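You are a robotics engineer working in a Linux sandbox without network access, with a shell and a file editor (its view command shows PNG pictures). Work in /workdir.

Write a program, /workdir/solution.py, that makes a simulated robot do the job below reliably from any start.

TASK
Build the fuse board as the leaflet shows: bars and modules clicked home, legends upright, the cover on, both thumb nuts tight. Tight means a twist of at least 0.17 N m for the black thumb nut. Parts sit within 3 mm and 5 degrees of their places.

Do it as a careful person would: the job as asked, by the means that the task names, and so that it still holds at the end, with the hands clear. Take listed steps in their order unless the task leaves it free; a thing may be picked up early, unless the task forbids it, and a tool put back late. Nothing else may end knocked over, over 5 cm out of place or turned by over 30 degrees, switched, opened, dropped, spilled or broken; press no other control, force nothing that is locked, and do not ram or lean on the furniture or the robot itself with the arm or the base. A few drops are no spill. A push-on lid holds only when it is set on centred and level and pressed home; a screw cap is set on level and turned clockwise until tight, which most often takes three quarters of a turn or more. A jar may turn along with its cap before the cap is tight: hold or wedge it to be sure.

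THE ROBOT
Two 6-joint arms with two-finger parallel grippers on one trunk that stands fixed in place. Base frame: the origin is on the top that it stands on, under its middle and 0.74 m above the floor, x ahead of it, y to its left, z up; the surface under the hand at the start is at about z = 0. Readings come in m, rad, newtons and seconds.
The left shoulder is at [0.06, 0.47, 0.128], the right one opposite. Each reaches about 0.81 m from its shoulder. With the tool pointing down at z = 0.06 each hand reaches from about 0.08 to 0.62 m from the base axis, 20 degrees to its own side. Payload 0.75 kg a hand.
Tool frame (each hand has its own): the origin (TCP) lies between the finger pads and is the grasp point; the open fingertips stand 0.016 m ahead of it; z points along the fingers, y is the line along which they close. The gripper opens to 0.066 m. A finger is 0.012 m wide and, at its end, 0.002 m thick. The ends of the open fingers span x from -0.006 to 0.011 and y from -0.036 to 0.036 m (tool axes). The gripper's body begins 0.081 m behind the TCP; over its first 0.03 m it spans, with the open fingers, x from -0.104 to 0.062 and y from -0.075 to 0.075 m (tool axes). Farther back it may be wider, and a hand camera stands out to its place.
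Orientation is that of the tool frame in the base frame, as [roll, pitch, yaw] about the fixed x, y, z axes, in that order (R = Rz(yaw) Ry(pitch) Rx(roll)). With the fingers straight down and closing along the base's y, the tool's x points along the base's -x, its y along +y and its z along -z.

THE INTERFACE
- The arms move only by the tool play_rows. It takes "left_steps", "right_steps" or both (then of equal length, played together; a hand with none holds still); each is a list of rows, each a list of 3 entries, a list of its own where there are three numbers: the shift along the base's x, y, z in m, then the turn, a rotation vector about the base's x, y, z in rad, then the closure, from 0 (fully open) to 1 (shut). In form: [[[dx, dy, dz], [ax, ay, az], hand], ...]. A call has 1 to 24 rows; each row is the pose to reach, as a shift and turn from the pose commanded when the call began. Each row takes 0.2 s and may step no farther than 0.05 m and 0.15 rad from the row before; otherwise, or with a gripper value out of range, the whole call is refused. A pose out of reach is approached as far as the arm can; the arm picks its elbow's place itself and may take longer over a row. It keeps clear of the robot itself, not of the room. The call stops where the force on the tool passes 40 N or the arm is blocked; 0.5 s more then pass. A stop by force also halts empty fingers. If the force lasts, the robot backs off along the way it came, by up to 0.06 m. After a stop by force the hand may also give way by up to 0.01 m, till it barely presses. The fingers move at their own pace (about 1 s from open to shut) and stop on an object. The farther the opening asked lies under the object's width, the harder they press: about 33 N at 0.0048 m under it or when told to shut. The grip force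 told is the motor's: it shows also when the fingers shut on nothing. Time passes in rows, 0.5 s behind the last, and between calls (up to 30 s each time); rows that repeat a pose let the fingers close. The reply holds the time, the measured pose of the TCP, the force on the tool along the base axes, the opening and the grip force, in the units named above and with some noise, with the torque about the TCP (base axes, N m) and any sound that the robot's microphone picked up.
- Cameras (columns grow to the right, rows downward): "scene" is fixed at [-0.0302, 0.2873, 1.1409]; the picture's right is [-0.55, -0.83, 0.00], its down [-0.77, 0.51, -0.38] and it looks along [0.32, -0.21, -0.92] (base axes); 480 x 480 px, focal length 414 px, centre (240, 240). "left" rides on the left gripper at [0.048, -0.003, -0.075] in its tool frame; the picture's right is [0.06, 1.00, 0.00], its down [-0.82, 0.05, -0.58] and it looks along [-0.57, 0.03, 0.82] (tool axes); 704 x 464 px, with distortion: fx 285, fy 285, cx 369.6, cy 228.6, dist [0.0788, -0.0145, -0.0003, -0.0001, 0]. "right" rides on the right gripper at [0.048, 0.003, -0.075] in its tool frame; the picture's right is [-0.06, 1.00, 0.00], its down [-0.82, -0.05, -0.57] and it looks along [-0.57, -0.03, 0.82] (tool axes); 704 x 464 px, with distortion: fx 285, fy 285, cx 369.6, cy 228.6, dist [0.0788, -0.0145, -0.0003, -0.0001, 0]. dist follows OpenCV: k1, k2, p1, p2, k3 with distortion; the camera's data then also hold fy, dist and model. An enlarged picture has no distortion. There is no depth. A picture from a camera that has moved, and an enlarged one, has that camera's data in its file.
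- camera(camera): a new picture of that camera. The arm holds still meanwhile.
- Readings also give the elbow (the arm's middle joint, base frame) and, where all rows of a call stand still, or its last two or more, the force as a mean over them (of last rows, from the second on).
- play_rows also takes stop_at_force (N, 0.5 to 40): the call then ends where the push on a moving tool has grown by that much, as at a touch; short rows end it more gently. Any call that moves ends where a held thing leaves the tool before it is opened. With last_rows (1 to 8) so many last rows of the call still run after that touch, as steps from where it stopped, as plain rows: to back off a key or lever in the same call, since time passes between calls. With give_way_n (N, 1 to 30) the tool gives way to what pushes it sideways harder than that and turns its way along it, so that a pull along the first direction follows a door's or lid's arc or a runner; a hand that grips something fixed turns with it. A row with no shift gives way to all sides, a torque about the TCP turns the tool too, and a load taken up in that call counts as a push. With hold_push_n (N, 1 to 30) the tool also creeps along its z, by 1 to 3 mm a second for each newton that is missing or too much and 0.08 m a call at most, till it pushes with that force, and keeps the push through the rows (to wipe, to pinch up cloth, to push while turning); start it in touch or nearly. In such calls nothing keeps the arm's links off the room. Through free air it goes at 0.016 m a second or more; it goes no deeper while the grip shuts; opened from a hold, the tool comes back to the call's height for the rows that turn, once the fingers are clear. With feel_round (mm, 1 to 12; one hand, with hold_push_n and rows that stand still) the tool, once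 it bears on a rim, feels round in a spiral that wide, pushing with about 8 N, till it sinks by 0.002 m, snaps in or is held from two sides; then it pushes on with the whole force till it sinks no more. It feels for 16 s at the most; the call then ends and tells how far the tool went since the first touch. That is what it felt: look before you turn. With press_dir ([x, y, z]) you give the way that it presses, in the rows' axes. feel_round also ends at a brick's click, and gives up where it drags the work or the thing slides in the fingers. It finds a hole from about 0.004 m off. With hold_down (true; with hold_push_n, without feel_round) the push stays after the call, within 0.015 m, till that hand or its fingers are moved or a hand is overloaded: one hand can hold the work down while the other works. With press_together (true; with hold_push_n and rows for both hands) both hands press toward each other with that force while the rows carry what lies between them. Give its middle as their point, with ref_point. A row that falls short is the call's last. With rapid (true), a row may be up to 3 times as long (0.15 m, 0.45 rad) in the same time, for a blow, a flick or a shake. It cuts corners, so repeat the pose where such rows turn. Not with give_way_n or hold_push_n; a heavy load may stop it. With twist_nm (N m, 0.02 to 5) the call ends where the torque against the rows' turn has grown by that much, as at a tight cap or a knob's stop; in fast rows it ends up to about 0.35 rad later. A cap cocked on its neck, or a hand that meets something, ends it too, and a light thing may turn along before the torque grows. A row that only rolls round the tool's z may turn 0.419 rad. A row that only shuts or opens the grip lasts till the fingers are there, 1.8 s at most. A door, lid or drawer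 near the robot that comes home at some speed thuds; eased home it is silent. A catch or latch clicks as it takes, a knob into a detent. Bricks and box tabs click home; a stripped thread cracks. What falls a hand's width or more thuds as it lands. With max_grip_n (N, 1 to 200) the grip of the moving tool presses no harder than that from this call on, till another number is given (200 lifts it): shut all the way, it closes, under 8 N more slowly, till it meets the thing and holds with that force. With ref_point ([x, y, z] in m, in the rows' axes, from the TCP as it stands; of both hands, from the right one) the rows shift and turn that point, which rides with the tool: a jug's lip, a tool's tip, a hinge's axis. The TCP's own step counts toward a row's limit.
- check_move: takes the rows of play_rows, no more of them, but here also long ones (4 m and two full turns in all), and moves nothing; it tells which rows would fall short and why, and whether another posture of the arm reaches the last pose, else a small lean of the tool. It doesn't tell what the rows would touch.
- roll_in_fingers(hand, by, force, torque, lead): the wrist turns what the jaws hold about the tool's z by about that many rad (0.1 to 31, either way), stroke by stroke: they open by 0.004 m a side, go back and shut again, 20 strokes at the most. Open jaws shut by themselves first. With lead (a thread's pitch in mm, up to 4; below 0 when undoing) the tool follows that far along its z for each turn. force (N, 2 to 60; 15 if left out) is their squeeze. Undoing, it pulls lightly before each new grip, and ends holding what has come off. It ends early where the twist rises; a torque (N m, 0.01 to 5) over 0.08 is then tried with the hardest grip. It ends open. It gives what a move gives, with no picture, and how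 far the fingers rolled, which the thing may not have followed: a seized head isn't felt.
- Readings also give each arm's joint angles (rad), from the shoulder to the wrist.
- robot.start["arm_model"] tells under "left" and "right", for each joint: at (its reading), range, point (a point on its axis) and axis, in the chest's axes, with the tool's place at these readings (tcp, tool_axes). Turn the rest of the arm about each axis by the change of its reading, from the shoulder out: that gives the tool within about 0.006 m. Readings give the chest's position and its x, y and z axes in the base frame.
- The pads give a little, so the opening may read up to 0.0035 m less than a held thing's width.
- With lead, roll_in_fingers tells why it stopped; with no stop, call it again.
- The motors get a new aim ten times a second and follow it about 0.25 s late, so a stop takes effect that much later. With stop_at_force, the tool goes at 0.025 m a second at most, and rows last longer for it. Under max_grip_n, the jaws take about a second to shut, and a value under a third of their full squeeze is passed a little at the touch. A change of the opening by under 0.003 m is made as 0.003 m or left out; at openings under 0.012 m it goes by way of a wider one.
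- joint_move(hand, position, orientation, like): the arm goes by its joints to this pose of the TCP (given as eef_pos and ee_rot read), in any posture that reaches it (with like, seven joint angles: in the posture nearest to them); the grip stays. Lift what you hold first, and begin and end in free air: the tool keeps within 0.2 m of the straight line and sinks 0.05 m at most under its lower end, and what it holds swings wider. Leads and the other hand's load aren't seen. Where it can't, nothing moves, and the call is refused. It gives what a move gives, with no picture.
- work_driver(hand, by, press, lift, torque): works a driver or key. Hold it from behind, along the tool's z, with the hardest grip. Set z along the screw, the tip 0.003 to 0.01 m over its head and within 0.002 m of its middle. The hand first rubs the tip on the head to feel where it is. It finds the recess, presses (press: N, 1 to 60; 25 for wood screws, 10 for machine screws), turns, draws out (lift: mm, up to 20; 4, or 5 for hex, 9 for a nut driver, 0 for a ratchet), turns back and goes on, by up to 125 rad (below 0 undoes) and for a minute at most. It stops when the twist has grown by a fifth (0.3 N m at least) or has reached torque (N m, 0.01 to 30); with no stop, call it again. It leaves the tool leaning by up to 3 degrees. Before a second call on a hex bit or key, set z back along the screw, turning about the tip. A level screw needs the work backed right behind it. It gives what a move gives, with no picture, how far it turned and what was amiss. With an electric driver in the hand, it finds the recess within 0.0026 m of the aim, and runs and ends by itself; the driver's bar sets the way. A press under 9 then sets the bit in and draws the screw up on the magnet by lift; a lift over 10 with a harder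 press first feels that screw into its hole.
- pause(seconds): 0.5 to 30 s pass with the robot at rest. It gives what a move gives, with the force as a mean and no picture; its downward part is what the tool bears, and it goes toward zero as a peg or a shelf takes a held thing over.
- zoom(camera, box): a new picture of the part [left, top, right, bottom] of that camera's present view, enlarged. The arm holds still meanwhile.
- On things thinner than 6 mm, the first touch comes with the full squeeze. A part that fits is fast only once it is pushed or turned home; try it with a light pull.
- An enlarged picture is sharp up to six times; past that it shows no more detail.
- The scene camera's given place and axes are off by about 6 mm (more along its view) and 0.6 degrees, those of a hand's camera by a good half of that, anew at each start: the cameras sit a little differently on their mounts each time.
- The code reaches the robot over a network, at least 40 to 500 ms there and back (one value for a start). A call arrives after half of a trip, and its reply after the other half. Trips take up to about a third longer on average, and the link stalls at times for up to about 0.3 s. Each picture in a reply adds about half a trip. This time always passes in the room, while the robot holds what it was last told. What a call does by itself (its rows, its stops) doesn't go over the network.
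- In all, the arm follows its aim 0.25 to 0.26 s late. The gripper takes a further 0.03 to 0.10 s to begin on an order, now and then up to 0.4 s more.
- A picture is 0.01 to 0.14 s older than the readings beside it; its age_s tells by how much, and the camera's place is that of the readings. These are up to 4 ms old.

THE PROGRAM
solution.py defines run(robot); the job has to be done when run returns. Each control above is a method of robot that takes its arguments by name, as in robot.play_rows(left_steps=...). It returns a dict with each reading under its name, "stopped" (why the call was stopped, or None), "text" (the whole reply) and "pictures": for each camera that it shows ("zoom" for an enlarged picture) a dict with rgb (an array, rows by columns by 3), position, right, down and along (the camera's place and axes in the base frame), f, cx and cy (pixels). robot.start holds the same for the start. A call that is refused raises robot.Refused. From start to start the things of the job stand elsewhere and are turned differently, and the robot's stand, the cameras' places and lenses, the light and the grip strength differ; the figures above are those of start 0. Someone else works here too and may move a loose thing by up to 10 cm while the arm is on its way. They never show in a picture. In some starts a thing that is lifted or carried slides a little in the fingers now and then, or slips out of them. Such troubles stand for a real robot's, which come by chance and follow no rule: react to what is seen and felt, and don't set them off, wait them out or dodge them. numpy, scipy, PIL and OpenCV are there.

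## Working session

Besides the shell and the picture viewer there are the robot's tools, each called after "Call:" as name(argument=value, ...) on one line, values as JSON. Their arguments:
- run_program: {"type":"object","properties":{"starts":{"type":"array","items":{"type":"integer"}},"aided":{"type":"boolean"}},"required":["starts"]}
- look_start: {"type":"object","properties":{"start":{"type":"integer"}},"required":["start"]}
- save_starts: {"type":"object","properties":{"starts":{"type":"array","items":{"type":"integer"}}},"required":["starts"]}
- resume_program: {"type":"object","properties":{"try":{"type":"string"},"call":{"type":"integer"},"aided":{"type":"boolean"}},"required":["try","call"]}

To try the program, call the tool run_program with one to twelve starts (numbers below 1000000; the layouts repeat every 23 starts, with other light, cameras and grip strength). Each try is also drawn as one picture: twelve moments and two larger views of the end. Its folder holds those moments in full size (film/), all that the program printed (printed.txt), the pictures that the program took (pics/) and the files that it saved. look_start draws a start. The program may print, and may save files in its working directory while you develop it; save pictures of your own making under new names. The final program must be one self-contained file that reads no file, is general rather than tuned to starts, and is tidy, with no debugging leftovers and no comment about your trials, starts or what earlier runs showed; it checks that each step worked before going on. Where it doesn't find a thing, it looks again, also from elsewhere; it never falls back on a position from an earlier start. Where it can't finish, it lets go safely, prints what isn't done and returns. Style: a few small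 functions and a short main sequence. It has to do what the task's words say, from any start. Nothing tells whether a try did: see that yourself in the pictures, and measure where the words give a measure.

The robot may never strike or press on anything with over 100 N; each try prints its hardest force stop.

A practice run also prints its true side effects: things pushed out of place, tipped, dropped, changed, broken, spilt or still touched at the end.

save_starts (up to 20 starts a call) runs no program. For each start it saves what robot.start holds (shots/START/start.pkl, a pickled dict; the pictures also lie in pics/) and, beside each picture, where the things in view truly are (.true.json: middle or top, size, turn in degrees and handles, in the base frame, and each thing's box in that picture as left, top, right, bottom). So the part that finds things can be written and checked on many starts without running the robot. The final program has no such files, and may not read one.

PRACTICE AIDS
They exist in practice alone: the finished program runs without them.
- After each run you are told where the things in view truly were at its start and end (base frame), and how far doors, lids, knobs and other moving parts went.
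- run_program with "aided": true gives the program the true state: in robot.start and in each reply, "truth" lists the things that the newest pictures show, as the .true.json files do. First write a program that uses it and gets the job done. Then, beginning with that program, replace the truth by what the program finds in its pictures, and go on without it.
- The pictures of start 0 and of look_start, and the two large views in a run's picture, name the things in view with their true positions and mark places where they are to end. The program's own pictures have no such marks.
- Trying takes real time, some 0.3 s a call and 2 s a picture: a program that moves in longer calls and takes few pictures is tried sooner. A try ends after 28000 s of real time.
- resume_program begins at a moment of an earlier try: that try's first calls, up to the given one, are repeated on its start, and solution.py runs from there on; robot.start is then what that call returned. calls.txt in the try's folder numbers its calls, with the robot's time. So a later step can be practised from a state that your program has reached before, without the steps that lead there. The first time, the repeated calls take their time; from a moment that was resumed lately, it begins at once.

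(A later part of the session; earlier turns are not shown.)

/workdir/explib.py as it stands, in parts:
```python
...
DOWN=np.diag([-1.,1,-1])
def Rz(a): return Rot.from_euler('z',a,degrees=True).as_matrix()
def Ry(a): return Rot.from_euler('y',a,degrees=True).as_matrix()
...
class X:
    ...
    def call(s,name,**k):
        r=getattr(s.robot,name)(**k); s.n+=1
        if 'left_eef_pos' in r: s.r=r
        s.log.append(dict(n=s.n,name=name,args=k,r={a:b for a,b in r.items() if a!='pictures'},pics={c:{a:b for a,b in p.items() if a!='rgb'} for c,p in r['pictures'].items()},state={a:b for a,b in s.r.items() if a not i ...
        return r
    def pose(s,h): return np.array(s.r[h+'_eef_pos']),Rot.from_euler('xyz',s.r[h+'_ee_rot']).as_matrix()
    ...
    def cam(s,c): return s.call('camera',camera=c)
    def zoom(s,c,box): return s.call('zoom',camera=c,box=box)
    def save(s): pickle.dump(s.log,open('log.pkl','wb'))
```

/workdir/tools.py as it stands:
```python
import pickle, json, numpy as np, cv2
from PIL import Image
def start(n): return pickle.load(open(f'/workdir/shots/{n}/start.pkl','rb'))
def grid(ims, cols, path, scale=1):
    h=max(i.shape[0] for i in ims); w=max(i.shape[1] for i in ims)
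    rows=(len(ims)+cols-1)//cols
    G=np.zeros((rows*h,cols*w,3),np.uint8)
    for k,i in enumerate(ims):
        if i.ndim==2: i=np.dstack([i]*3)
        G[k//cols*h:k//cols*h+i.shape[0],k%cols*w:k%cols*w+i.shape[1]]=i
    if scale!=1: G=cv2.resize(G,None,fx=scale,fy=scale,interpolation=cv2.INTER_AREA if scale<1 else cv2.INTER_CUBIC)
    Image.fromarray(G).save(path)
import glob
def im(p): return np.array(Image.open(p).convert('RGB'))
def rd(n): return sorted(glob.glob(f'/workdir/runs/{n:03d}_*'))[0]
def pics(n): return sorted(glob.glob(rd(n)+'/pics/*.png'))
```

View /workdir/v/a.png

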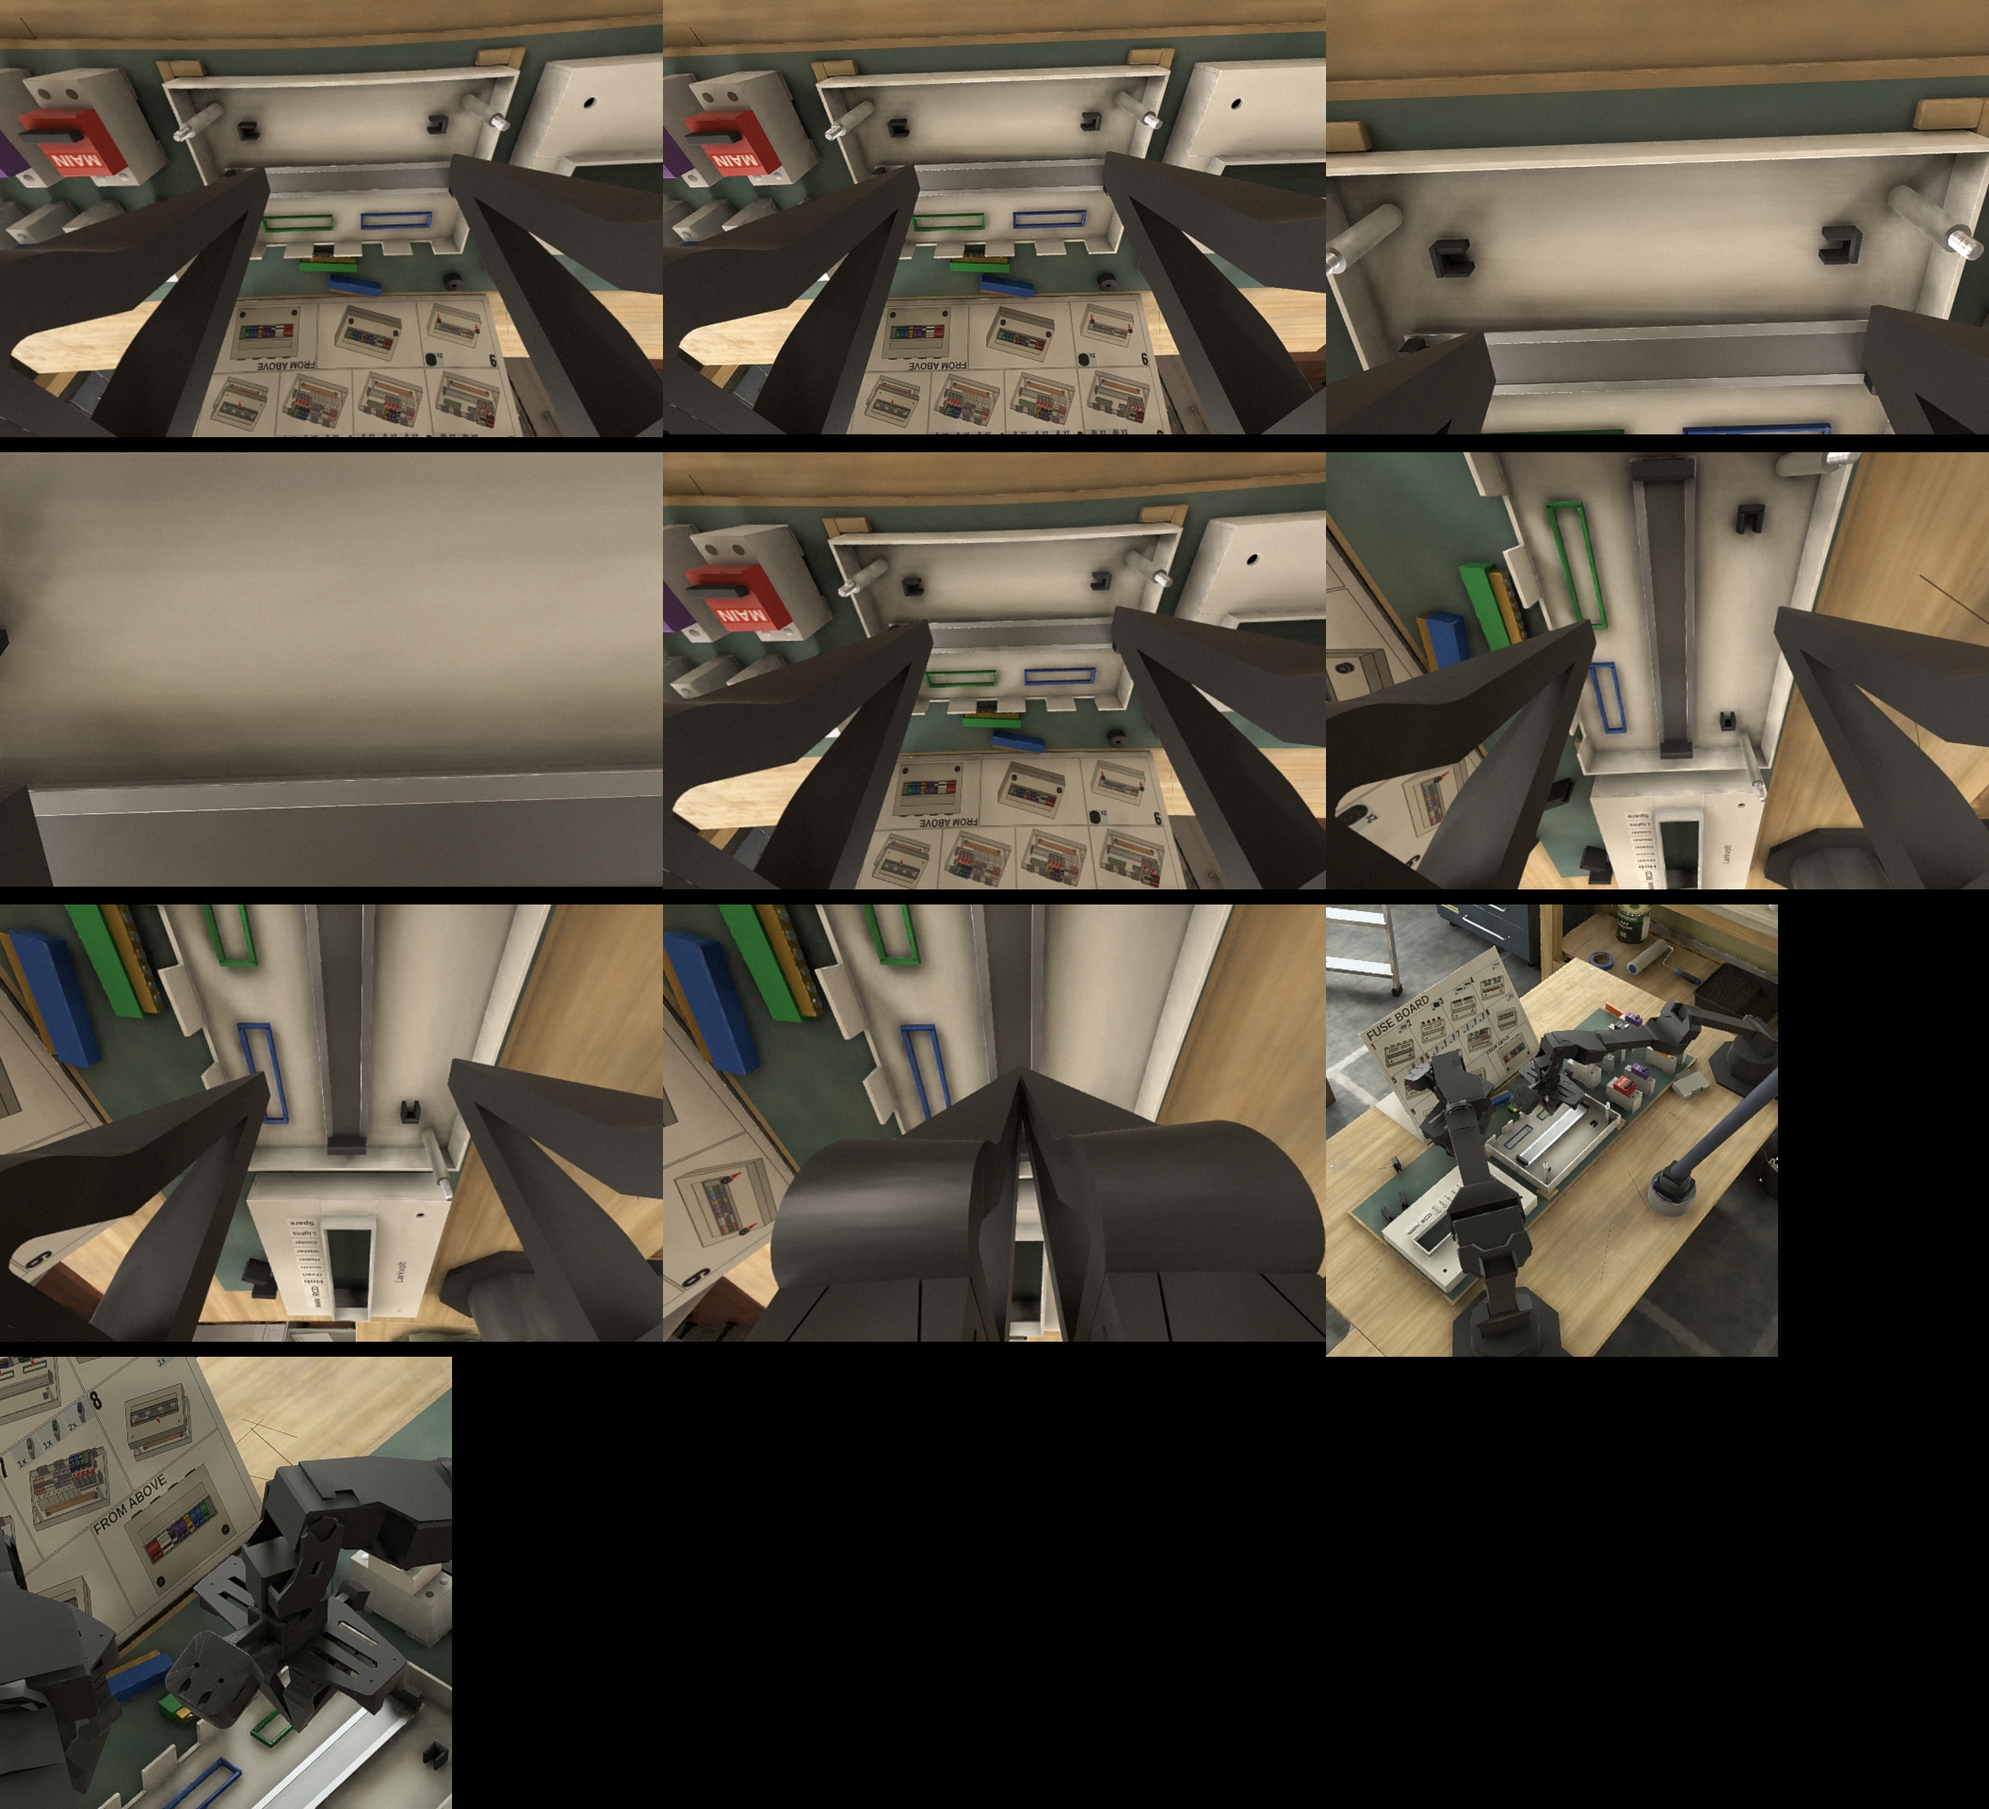

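```bash
cd /workdir; cat >> explib.py <<'E'
def rz(a): c,s=np.cos(a),np.sin(a); return np.array([[c,-s,0],[s,c,0],[0,0,1]])
def ry(a): c,s=np.cos(a),np.sin(a); return np.array([[c,0,s],[0,1,0],[-s,0,c]])
def rx(a): c,s=np.cos(a),np.sin(a); return np.array([[1,0,0],[0,c,-s],[0,s,c]])
MT=np.array([[0,0,1.],[0,1,0],[-1,0,0]])
SH={'left':np.array([.06,.47,.128]),'right':np.array([.06,-.47,.128])}
def qof(h,j):
    j=np.array(j)[[0,1,3,4,5,6]]
    return j*([-1,1,1,-1,1,-1] if h=='left' else 1)
def fk(h,q):
    A=rz(q[0]); B=A@ry(q[1]); C=B@ry(q[2]-np.pi/2); R=C@rx(q[3])@ry(q[4])@rx(q[5])@MT
    return SH[h]+B@[.05955,0,.3]+C@[.3,0,0]+R[:,2]*.1997,R
def ik(h,p,R):
    w=p-R[:,2]*.1997-SH[h]; r=np.hypot(w[0],w[1]); d=np.linalg.norm(w); a=np.hypot(.05955,.3); b=.3
    if d>a+b-0.004: return None
    q1=np.arctan2(w[1],w[0]); el=np.arctan2(w[2],r)+np.arccos((a*a+d*d-b*b)/(2*a*d))
    q2=np.arctan2(.3,.05955)-el
    f=np.arctan2(-(w[2]-a*np.sin(el)),r-a*np.cos(el)); q3=f-q2+np.pi/2
    W=(rz(q1)@ry(f)).T@R@MT.T
    q5=np.arccos(np.clip(W[0,0],-1,1)); q4=np.arctan2(W[1,0],-W[2,0]); q6=np.arctan2(W[0,1],W[0,2])
    return np.array([q1,q2,q3,q4,q5,q6])
CAM={'left':np.array([.048,-.003,-.075]),'right':np.array([.048,.003,-.075])}
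def jgo(x,h,p,R,g=None,**k):
    q1=ik(h,np.array(p),R)
    if q1 is None or abs(q1[5])>3.0 or q1[4]>2.15: print('unreachable',h,p,q1); return False
    if g is not None: x.g[h]=g
    q0=qof(h,x.r[h+'_joint angles']); P=[fk(h,q0+(q1-q0)*t) for t in np.linspace(0,1,101)]
    keep=[0]
    for i in range(1,101):
        a=P[keep[-1]]
        if i==100 or np.linalg.norm(P[i+1][0]-a[0])>.045 or Rot.from_matrix(P[i+1][1]@a[1].T).magnitude()>.14: keep.append(i)
    while len(keep)>1:
        a=P[keep[0]]; ch=keep[1:21]; keep=keep[len(ch):]
        r=x.call('play_rows',**{h+'_steps':[[list(P[i][0]-a[0]),list(Rot.from_matrix(P[i][1]@a[1].T).as_rotvec()),x.g[h]] for i in ch]})
        if r['stopped']: print('stopped',r['stopped']); return False
    p1,R1=x.pose(h)
    print(x.n,'jgo',h,np.round(p,3),'err',np.round((p1-p)*1000,1),np.round(np.degrees(Rot.from_matrix(R1@R.T).as_rotvec()),1),r[h+'_contact_force'],'t',r['t'])
    return True
def zoom_at(x,c,pic,pt,size):
    d=np.array(pt)-pic['position']; z=d@pic['along']; u=pic['cx']+pic['f']*d@pic['right']/z; v=pic['cy']+pic['f']*d@pic['down']/z
    H,W=pic['rgb'].shape[:2]; w=min(size*pic['f']/z/2,W/2); hh=w*H/W
    u=np.clip(u,w,W-w); v=np.clip(v,hh,H-hh)
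    return x.zoom(c,[int(u-w),int(v-hh),int(u+w),int(v+hh)])
def view(x,h,pt,yaw,tilt,dist,size,ang=15):
    R=Rz(yaw)@Ry(-tilt)@DOWN
    ray=R@np.array([-np.sin(np.radians(ang)),0,np.cos(np.radians(ang))])
    p=np.array(pt)-ray*dist-R@CAM[h]
    if jgo(x,h,p,R):
        r=x.cam(h)
        if size: zoom_at(x,h,r['pictures'][h],pt,size)
E
python3 - <<'E'
exec(open('/workdir/explib.py').read())
import pickle
L=pickle.load(open('/workdir/runs/004_start13/log.pkl','rb'))
for l in L[:14:2]:
    s=l['state']
    for h in ('left','right'):
        q=qof(h,s[h+'_joint angles']); p,R=fk(h,q); R0=Rot.from_euler('xyz',s[h+'_ee_rot']).as_matrix()
        qq=ik(h,p,R)
        print(h,np.round((p-s[h+'_eef_pos'])*1000,1),np.round(np.degrees(Rot.from_matrix(R@R0.T).as_rotvec()),2),None if qq is None else np.abs(qq-q).max())
E
cat > exp.py <<'E'
def run(robot):
    x=X(robot); t0=time.time()
    try:
        r=x.cam('scene'); sc=r['pictures']['scene']
        jgo(x,'left',[.3,.45,.25],DOWN)
        # grommets
        for yaw,tilt in ((-60,15),(30,10),(90,15),(-150,10)):
            view(x,'left',[.432,.259,.021],yaw,tilt,.19,.1)
        for yaw,tilt in ((-90,15),(90,15),(0,20)):
            view(x,'left',[.534,.306,.011],yaw,tilt,.2,.1)
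        # bars
        view(x,'left',[.48,.101,.021],-70,30,.24,.13)
        view(x,'left',[.48,.101,.021],-30,40,.24,.13)
        view(x,'left',[.439,.009,.016],-70,35,.22,.13)
        # cover
        for yaw,tilt,d in ((0,0,.33),(-90,0,.33),(90,15,.3),(180,0,.3),(-45,30,.3)):
            view(x,'left',[.305,.345,.05],yaw,tilt,d,0,ang=18)
        # box
        for yaw,tilt,d in ((-90,10,.3),(-45,20,.3),(-130,20,.28),(0,10,.26)):
            view(x,'left',[.305,.08,.03],yaw,tilt,d,0,ang=18)
        view(x,'left',[.39,.09,.03],-120,20,.19,.14)
        view(x,'left',[.25,.14,.03],-60,20,.19,.12)
        view(x,'left',[.31,.14,.02],-90,0,.19,.12)
        jgo(x,'left',[.3,.45,.25],DOWN)
        for yaw,tilt,d in ((90,20,.3),(45,30,.3),(120,30,.3)):
            view(x,'right',[.305,.0,.03],yaw,tilt,d,0,ang=18)
        for yaw,tilt in ((0,10),(90,20),(170,10)):
            view(x,'right',[.162,-.146,.023],yaw,tilt,.24,.2)
        for yaw,tilt in ((0,10),(90,20)):
            view(x,'right',[.331,-.141,.027],yaw,tilt,.26,.2)
        for yaw,tilt in ((0,20),(90,20),(-90,20)):
            view(x,'right',[.504,-.361,.021],yaw,tilt,.24,.24)
        for yaw,tilt in ((0,20),(90,35),(-90,20)):
            view(x,'right',[.245,-.33,.05],yaw,tilt,.24,.22)
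    finally:
        x.save(); print(time.time()-t0)
E
cat explib.py exp.py > solution.py
```

```text
left [-0.   0.2  0.2] [ 0.03 -0.01 -0.05] 2.220446049250313e-16
right [ 0.2 -0.1 -0.1] [-0.03  0.15  0.02] 1.5543122344752192e-15
left [-0.1  0.1 -0.1] [ 0.03  0.09 -0.06] 4.440892098500626e-16
right [-0.3  0.1 -0.1] [-0.02  0.04  0.09] None
left [-0.1  0.1 -0.1] [ 0.03  0.09 -0.06] 4.440892098500626e-16
right [-0.3  0.1 -0.1] [-0.02  0.04  0.09] None
left [-0.1  0.  -0.3] [ 0.06  0.13 -0.06] 4.996003610813204e-16
right [-0.4 -0.2 -0.5] [-0.12  0.07  0.08] None
left [ 0.  -0.2  0.4] [-0.12 -0.08 -0.06] 4.440892098500626e-16
right [ 0.2 -0.4 -0.1] [-0.12  0.13  0.06] 1.6653345369377348e-15
left [-0.2 -0.1 -0.2] [-0.05  0.02 -0.06] 2.220446049250313e-16
right [-0.  -0.1 -0.6] [-0.11  0.04  0.  ] 1.1102230246251565e-16
left [-0.2 -0.1 -0.2] [-0.02  0.07 -0.06] 2.220446049250313e-16
right [-0.2  0.1  0.6] [0.06 0.03 0.09] None
```

Call:
run_program(starts=[20])

```text
start 20: the program ran to its end; ended at 198 s after 107 calls; force stops 0; side effects: none; picture: runs/005_start20/film.png
truly, at the start (base frame, m): slide-in grommet middle [0.534, 0.306, 0.011], turned 41.0 degrees; slide-in grommet middle [0.498, 0.368, 0.021], turned 121.0 degrees; slide-in grommet middle [0.437, 0.382, 0.021], turned 176.0 degrees; slide-in grommet middle [0.432, 0.259, 0.021], turned 99.0 degrees; orange busbar middle [0.504, -0.361, 0.021], turned -102.0 degrees; fuse board cover middle [0.305, 0.345, 0.033], turned -90.0 degrees; blue neutral bar middle [0.48, 0.101, 0.021], turned -90.0 degrees; green earth bar middle [0.439, 0.009, 0.016], turned 74.0 degrees; red main switch middle [0.162, -0.146, 0.023], turned 180.0 degrees; white trip switch middle [0.331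, -0.141, 0.027], turned -113.0 degrees; black breaker middle [0.37, -0.318, 0.047], turned -90.0 degrees; purple breaker middle [0.245, -0.22, 0.047], turned -90.0 degrees; purple breaker middle [0.37, -0.367, 0.047], turned -90.0 degrees; yellow breaker middle [0.245, -0.318, 0.047], turned -90.0 degrees; blue breaker middle [0.37, -0.269, 0.047], turned -90.0 degrees; blue breaker middle [0.245, -0.367, 0.047], turned -90.0 degrees
truly, at the end (base frame, m): slide-in grommet middle [0.534, 0.306, 0.011], turned 41.0 degrees; slide-in grommet middle [0.498, 0.368, 0.021], turned 121.0 degrees; slide-in grommet middle [0.437, 0.382, 0.021], turned 176.0 degrees; slide-in grommet middle [0.432, 0.259, 0.021], turned 99.0 degrees; orange busbar middle [0.504, -0.361, 0.021], turned -102.0 degrees; fuse board cover middle [0.305, 0.345, 0.033], turned -90.0 degrees; blue neutral bar middle [0.48, 0.101, 0.021], turned -90.0 degrees; green earth bar middle [0.439, 0.009, 0.016], turned 74.0 degrees; red main switch middle [0.162, -0.146, 0.023], turned 180.0 degrees; white trip switch middle [0.331, -0.141, 0.027], turned -113.0 degrees; black breaker middle [0.37, -0.318, 0.047], turned -90.0 degrees; purple breaker middle [0.245, -0.22, 0.047], turned -90.0 degrees; purple breaker middle [0.37, -0.367, 0.047], turned -90.0 degrees; yellow breaker middle [0.245, -0.318, 0.047], turned -90.0 degrees; blue breaker middle [0.37, -0.269, 0.047], turned -90.0 degrees; blue breaker middle [0.245, -0.367, 0.047], turned -90.0 degrees
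0.289] err [-4.5  2.9 -2.1] [0.1 0.9 0.6] [-1.9, 0.0, -1.5] t 60.5
40 jgo left [0.302 0.247 0.242] err [ 2.1  2.4 -0.7] [1.  1.6 0. ] [-3.1, 3.2, -2.4] t 68.2
44 jgo left [0.35  0.342 0.26 ] err [ 2.5 -4.7 -2.5] [1.7 0.7 0.4] [2.2, -2.1, 1.4] t 81.8
46 jgo left [0.205 0.449 0.21 ] err [-2.7  2.1  7.6] [1.7 0.9 0.1] [0.8, 0.6, 3.3] t 87.5
48 jgo left [0.308 0.161 0.229] err [-0.6  1.3 -5.5] [0.3 0.7 0.4] [-3.4, 4.1, -1.5] t 91.0
50 jgo left [0.227 0.163 0.212] err [ 3.8 -2.4 -0.1] [ 1.2 -0.4 -0. ] [2.0, -4.8, 2.3] t 93.7
52 jgo left [0.373 0.156 0.197] err [-3.8  1.6 -0.6] [0.  1.7 0.4] [-5.2, 4.0, -2.7] t 97.7
54 jgo left [0.243 0.083 0.194] err [ 1.5 -2.  -7.1] [ 2.9  1.  -0.6] [3.0, -6.7, 1.0] t 103.1
56 jgo left [0.412 0.122 0.132] err [-3.9  4.2  7. ] [0.6 3.1 0.1] [-6.8, 3.7, -1.7] t 108.1
59 jgo left [0.233 0.175 0.132] err [ 2.1 -1.2 -0.5] [ 1.4 -0.3 -0.1] [2.8, -3.9, 1.2] t 112.0
62 jgo left [0.313 0.141 0.129] err [-1.7  1.   0.9] [-0.8  0.1 -0.1] [-2.9, 4.5, -1.8] t 115.1
65 jgo left [0.3  0.45 0.25] err [ 6.2 -3.8  4. ] [ 0.4 -0.1 -0.4] [4.3, -0.9, 2.4] t 120.0
66 jgo right [ 0.308 -0.114  0.212] err [-0.4 -2.7  0.1] [ 0.2  0.8 -0.3] [-1.8, -1.7, -0.1] t 123.6
68 jgo right [ 0.205 -0.104  0.19 ] err [ 0.9  2.  -2.6] [-1.4 -0.5  0.1] [0.9, 4.6, 1.6] t 126.7
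70 jgo right [ 0.38  -0.123  0.19 ] err [-2.1 -0.7  0.4] [-0.4  2.   0.2] [-4.6, -3.0, -1.4] t 130.7
72 jgo right [ 0.121 -0.149  0.175] err [ 1.9  1.7 -1. ] [-2.3 -0.4  0.2] [0.4, 4.8, 1.7] t 135.9
75 jgo right [ 0.165 -0.213  0.166] err [-1.8 -0.6  2.7] [-0.7  1.6  0.2] [1.8, 3.0, 1.0] t 140.8
78 jgo right [ 0.203 -0.15   0.175] err [ 0.1 -2.3 -0.2] [-0.1  1.3 -0.6] [-2.8, -3.7, -1.7] t 145.3
82 jgo right [ 0.281 -0.144  0.197] err [-0.5 -0.3 -1.6] [-1.7  0.8  0.7] [-2.9, -3.8, -1.8] t 153.7
85 jgo right [ 0.334 -0.219  0.186] err [ 2.6  2.3 -2.6] [-0.4  2.2 -0.1] [4.8, 3.0, 1.4] t 158.5
88 jgo right [ 0.437 -0.364  0.164] err [-3.3  3.   0.4] [-1.7  0.5  0.2] [4.7, 2.4, 0.9] t 163.0
91 jgo right [ 0.507 -0.428  0.164] err [-1.  -0.6  0.7] [ 1.3  1.5 -0.4] [-5.0, 0.3, -1.3] t 167.9
95 jgo right [ 0.501 -0.294  0.164] err [-0.1 -1.8  0.5] [-0.5  2.2  0.4] [-6.6, -4.0, -1.7] t 176.0
98 jgo right [ 0.178 -0.333  0.193] err [3.8 0.2 5.2] [ 0.8  0.6 -0.8] [0.4, 2.1, 2.8] t 180.9
101 jgo right [ 0.248 -0.432  0.17 ] err [-2.2 -0.5  0.2] [-0.3  0.3  0.5] [0.2, -0.8, 1.1] t 186.1
105 jgo right [ 0.242 -0.263  0.193] err [ 0.4 -1.6 -3.6] [-1.1  0.7  0.2] [-2.4, -3.8, -2.6] t 196.2
153.78437447547913
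```

```bash
cd /workdir; python3 -c "
from tools import *
P=pics(5)
Z=[p for p in P if 'zoom' in p]
print([p.split('/')[-1][:3] for p in Z])
def c(p):
    a=im(p)[:,90:-90]; a=np.clip(255*(a/255.)**.6,0,255).astype(np.uint8); cv2.putText(a,p.split('/')[-1][:3],(5,25),0,.9,(255,255,0),2); return a
grid([c(p) for p in Z[:12]],4,'v/a.png',.85)
grid([c(p) for p in Z[12:]],4,'v/b.png',.85)
"; grep unreach runs/005*/printed.txt
```

```text
['006', '009', '013', '018', '022', '027', '031', '034', '038', '042', '073', '077', '081', '093', '097', '100', '105', '108', '112', '115', '120', '123', '127', '132']
```

View /workdir/v/a.png

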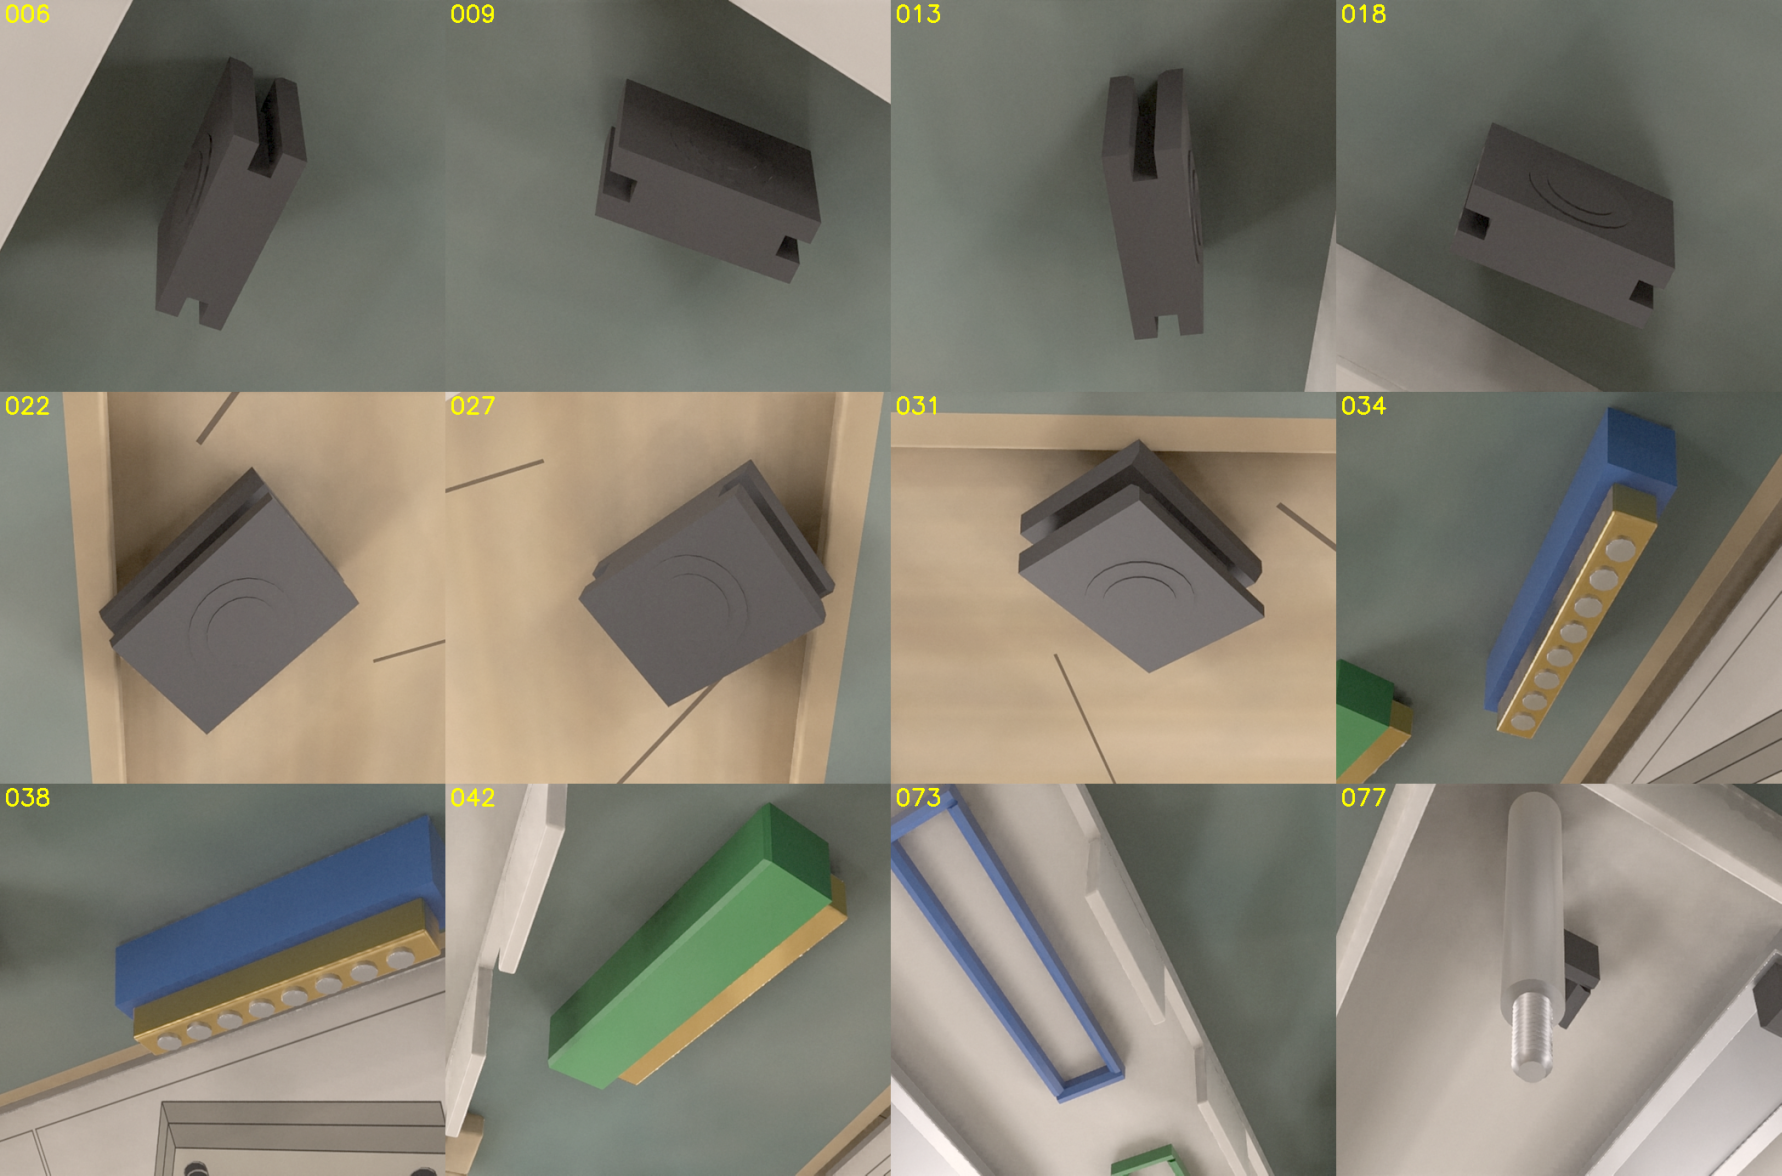

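View /workdir/v/b.png

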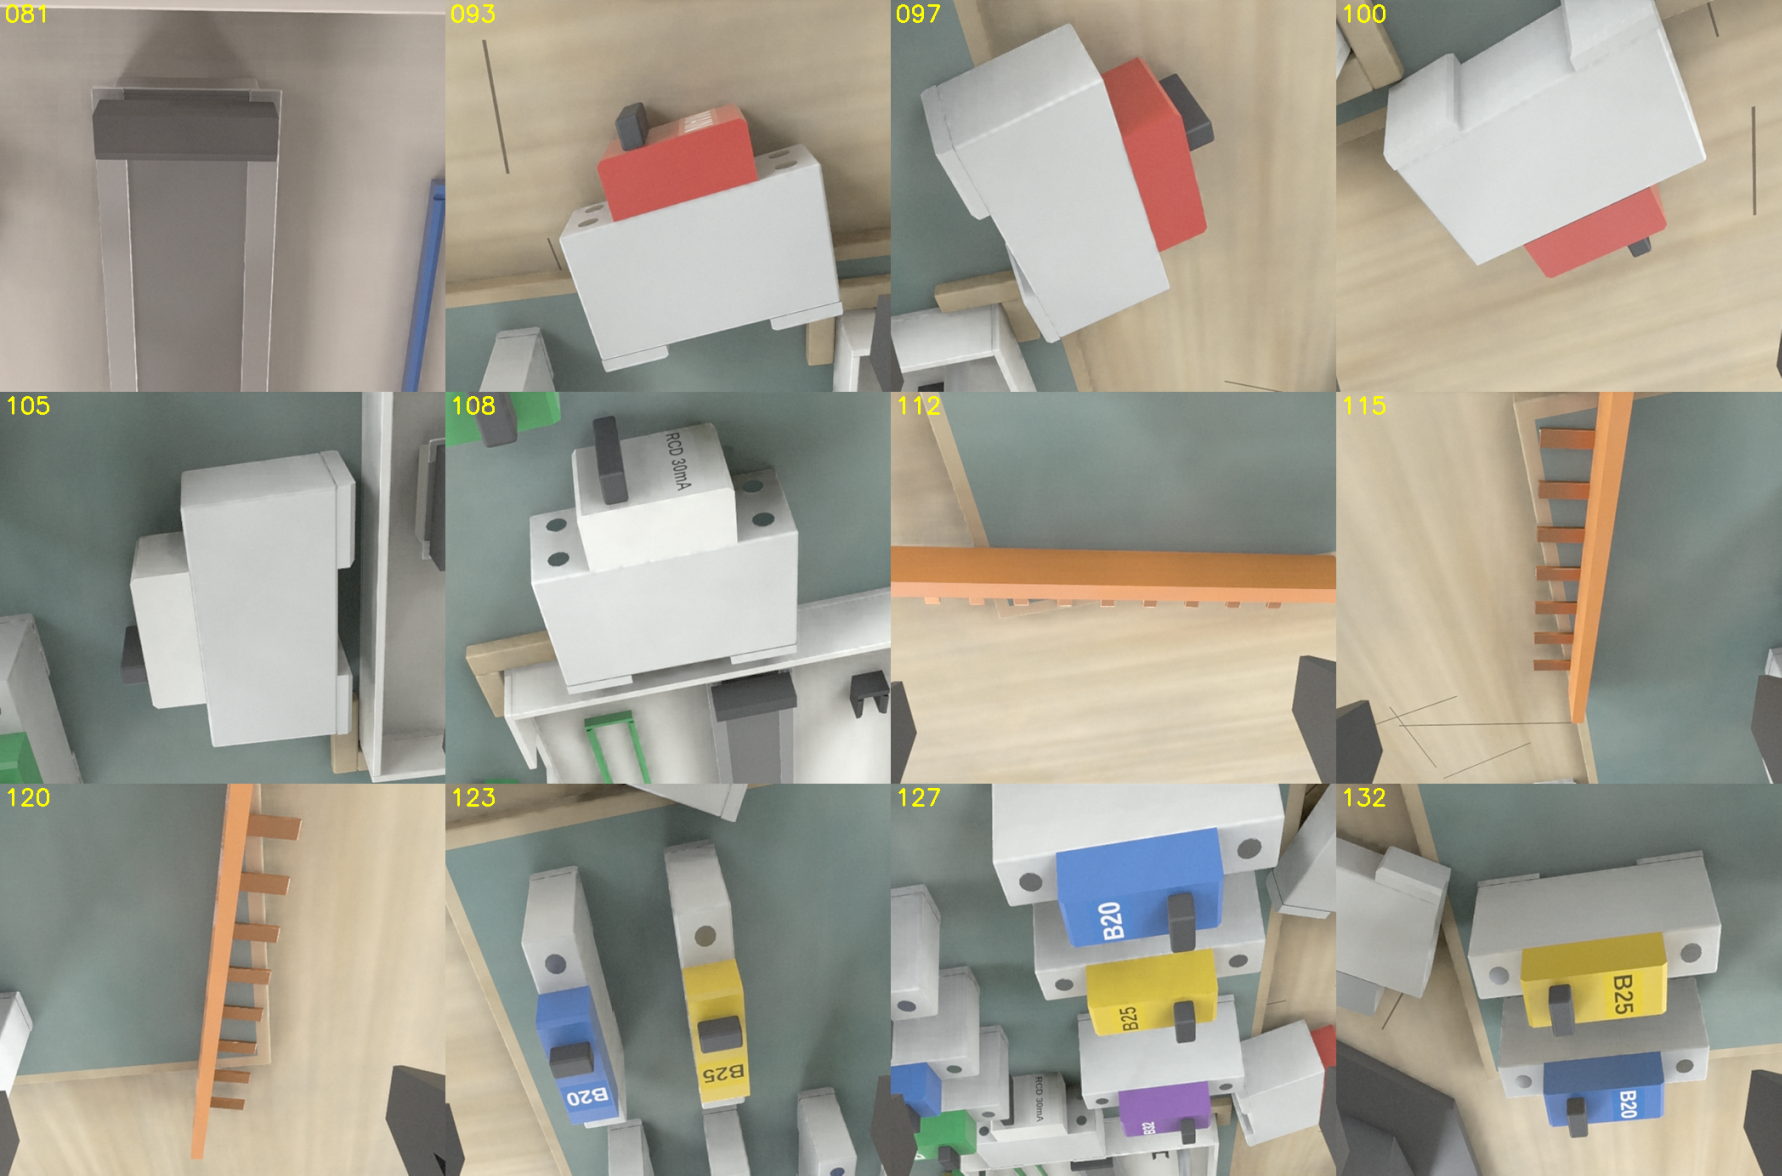

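```bash
cd /workdir; cat >> tools.py <<'E'
from scipy.spatial.transform import Rotation as Rot
def load(n):
    """list of (name, pic dict with rgb, state) of the pictures a run took"""
    L=pickle.load(open(rd(n)+'/log.pkl','rb'))
    P=[p for p in pics(n) if not p.split('/')[-1].startswith('000')]
    out=[];i=0
    for l in L:
        for c,d in l['pics'].items():
            p=P[i]; i+=1; assert c in p,(c,p)
            d=dict(d); d['rgb']=im(p); d['id']=int(p.split('/')[-1][:3]); d['cam']=l['args'].get('camera'); d['kind']=c; d['state']=l['state']; d['n']=l['n']; out.append(d)
    return out
def gam(a,g=.6): return np.clip(255*(a/255.)**g,0,255).astype(np.uint8)
def lab(a,t):
    a=np.ascontiguousarray(a); cv2.putText(a,str(t),(5,25),0,.8,(255,255,0),2); return a
E
python3 -c "
from tools import *
D=[d for d in load(5) if d['kind'] in('left','right')]
print([d['id'] for d in D])
grid([lab(d['rgb'][:400],d['id']) for d in D[10:19]],3,'v/a.png',.9)
"
```

```text
[4, 8, 12, 17, 21, 26, 30, 33, 37, 41, 44, 47, 51, 57, 60, 62, 65, 67, 70, 72, 76, 80, 85, 87, 90, 92, 96, 99, 104, 107, 111, 114, 119, 122, 126, 131]
```

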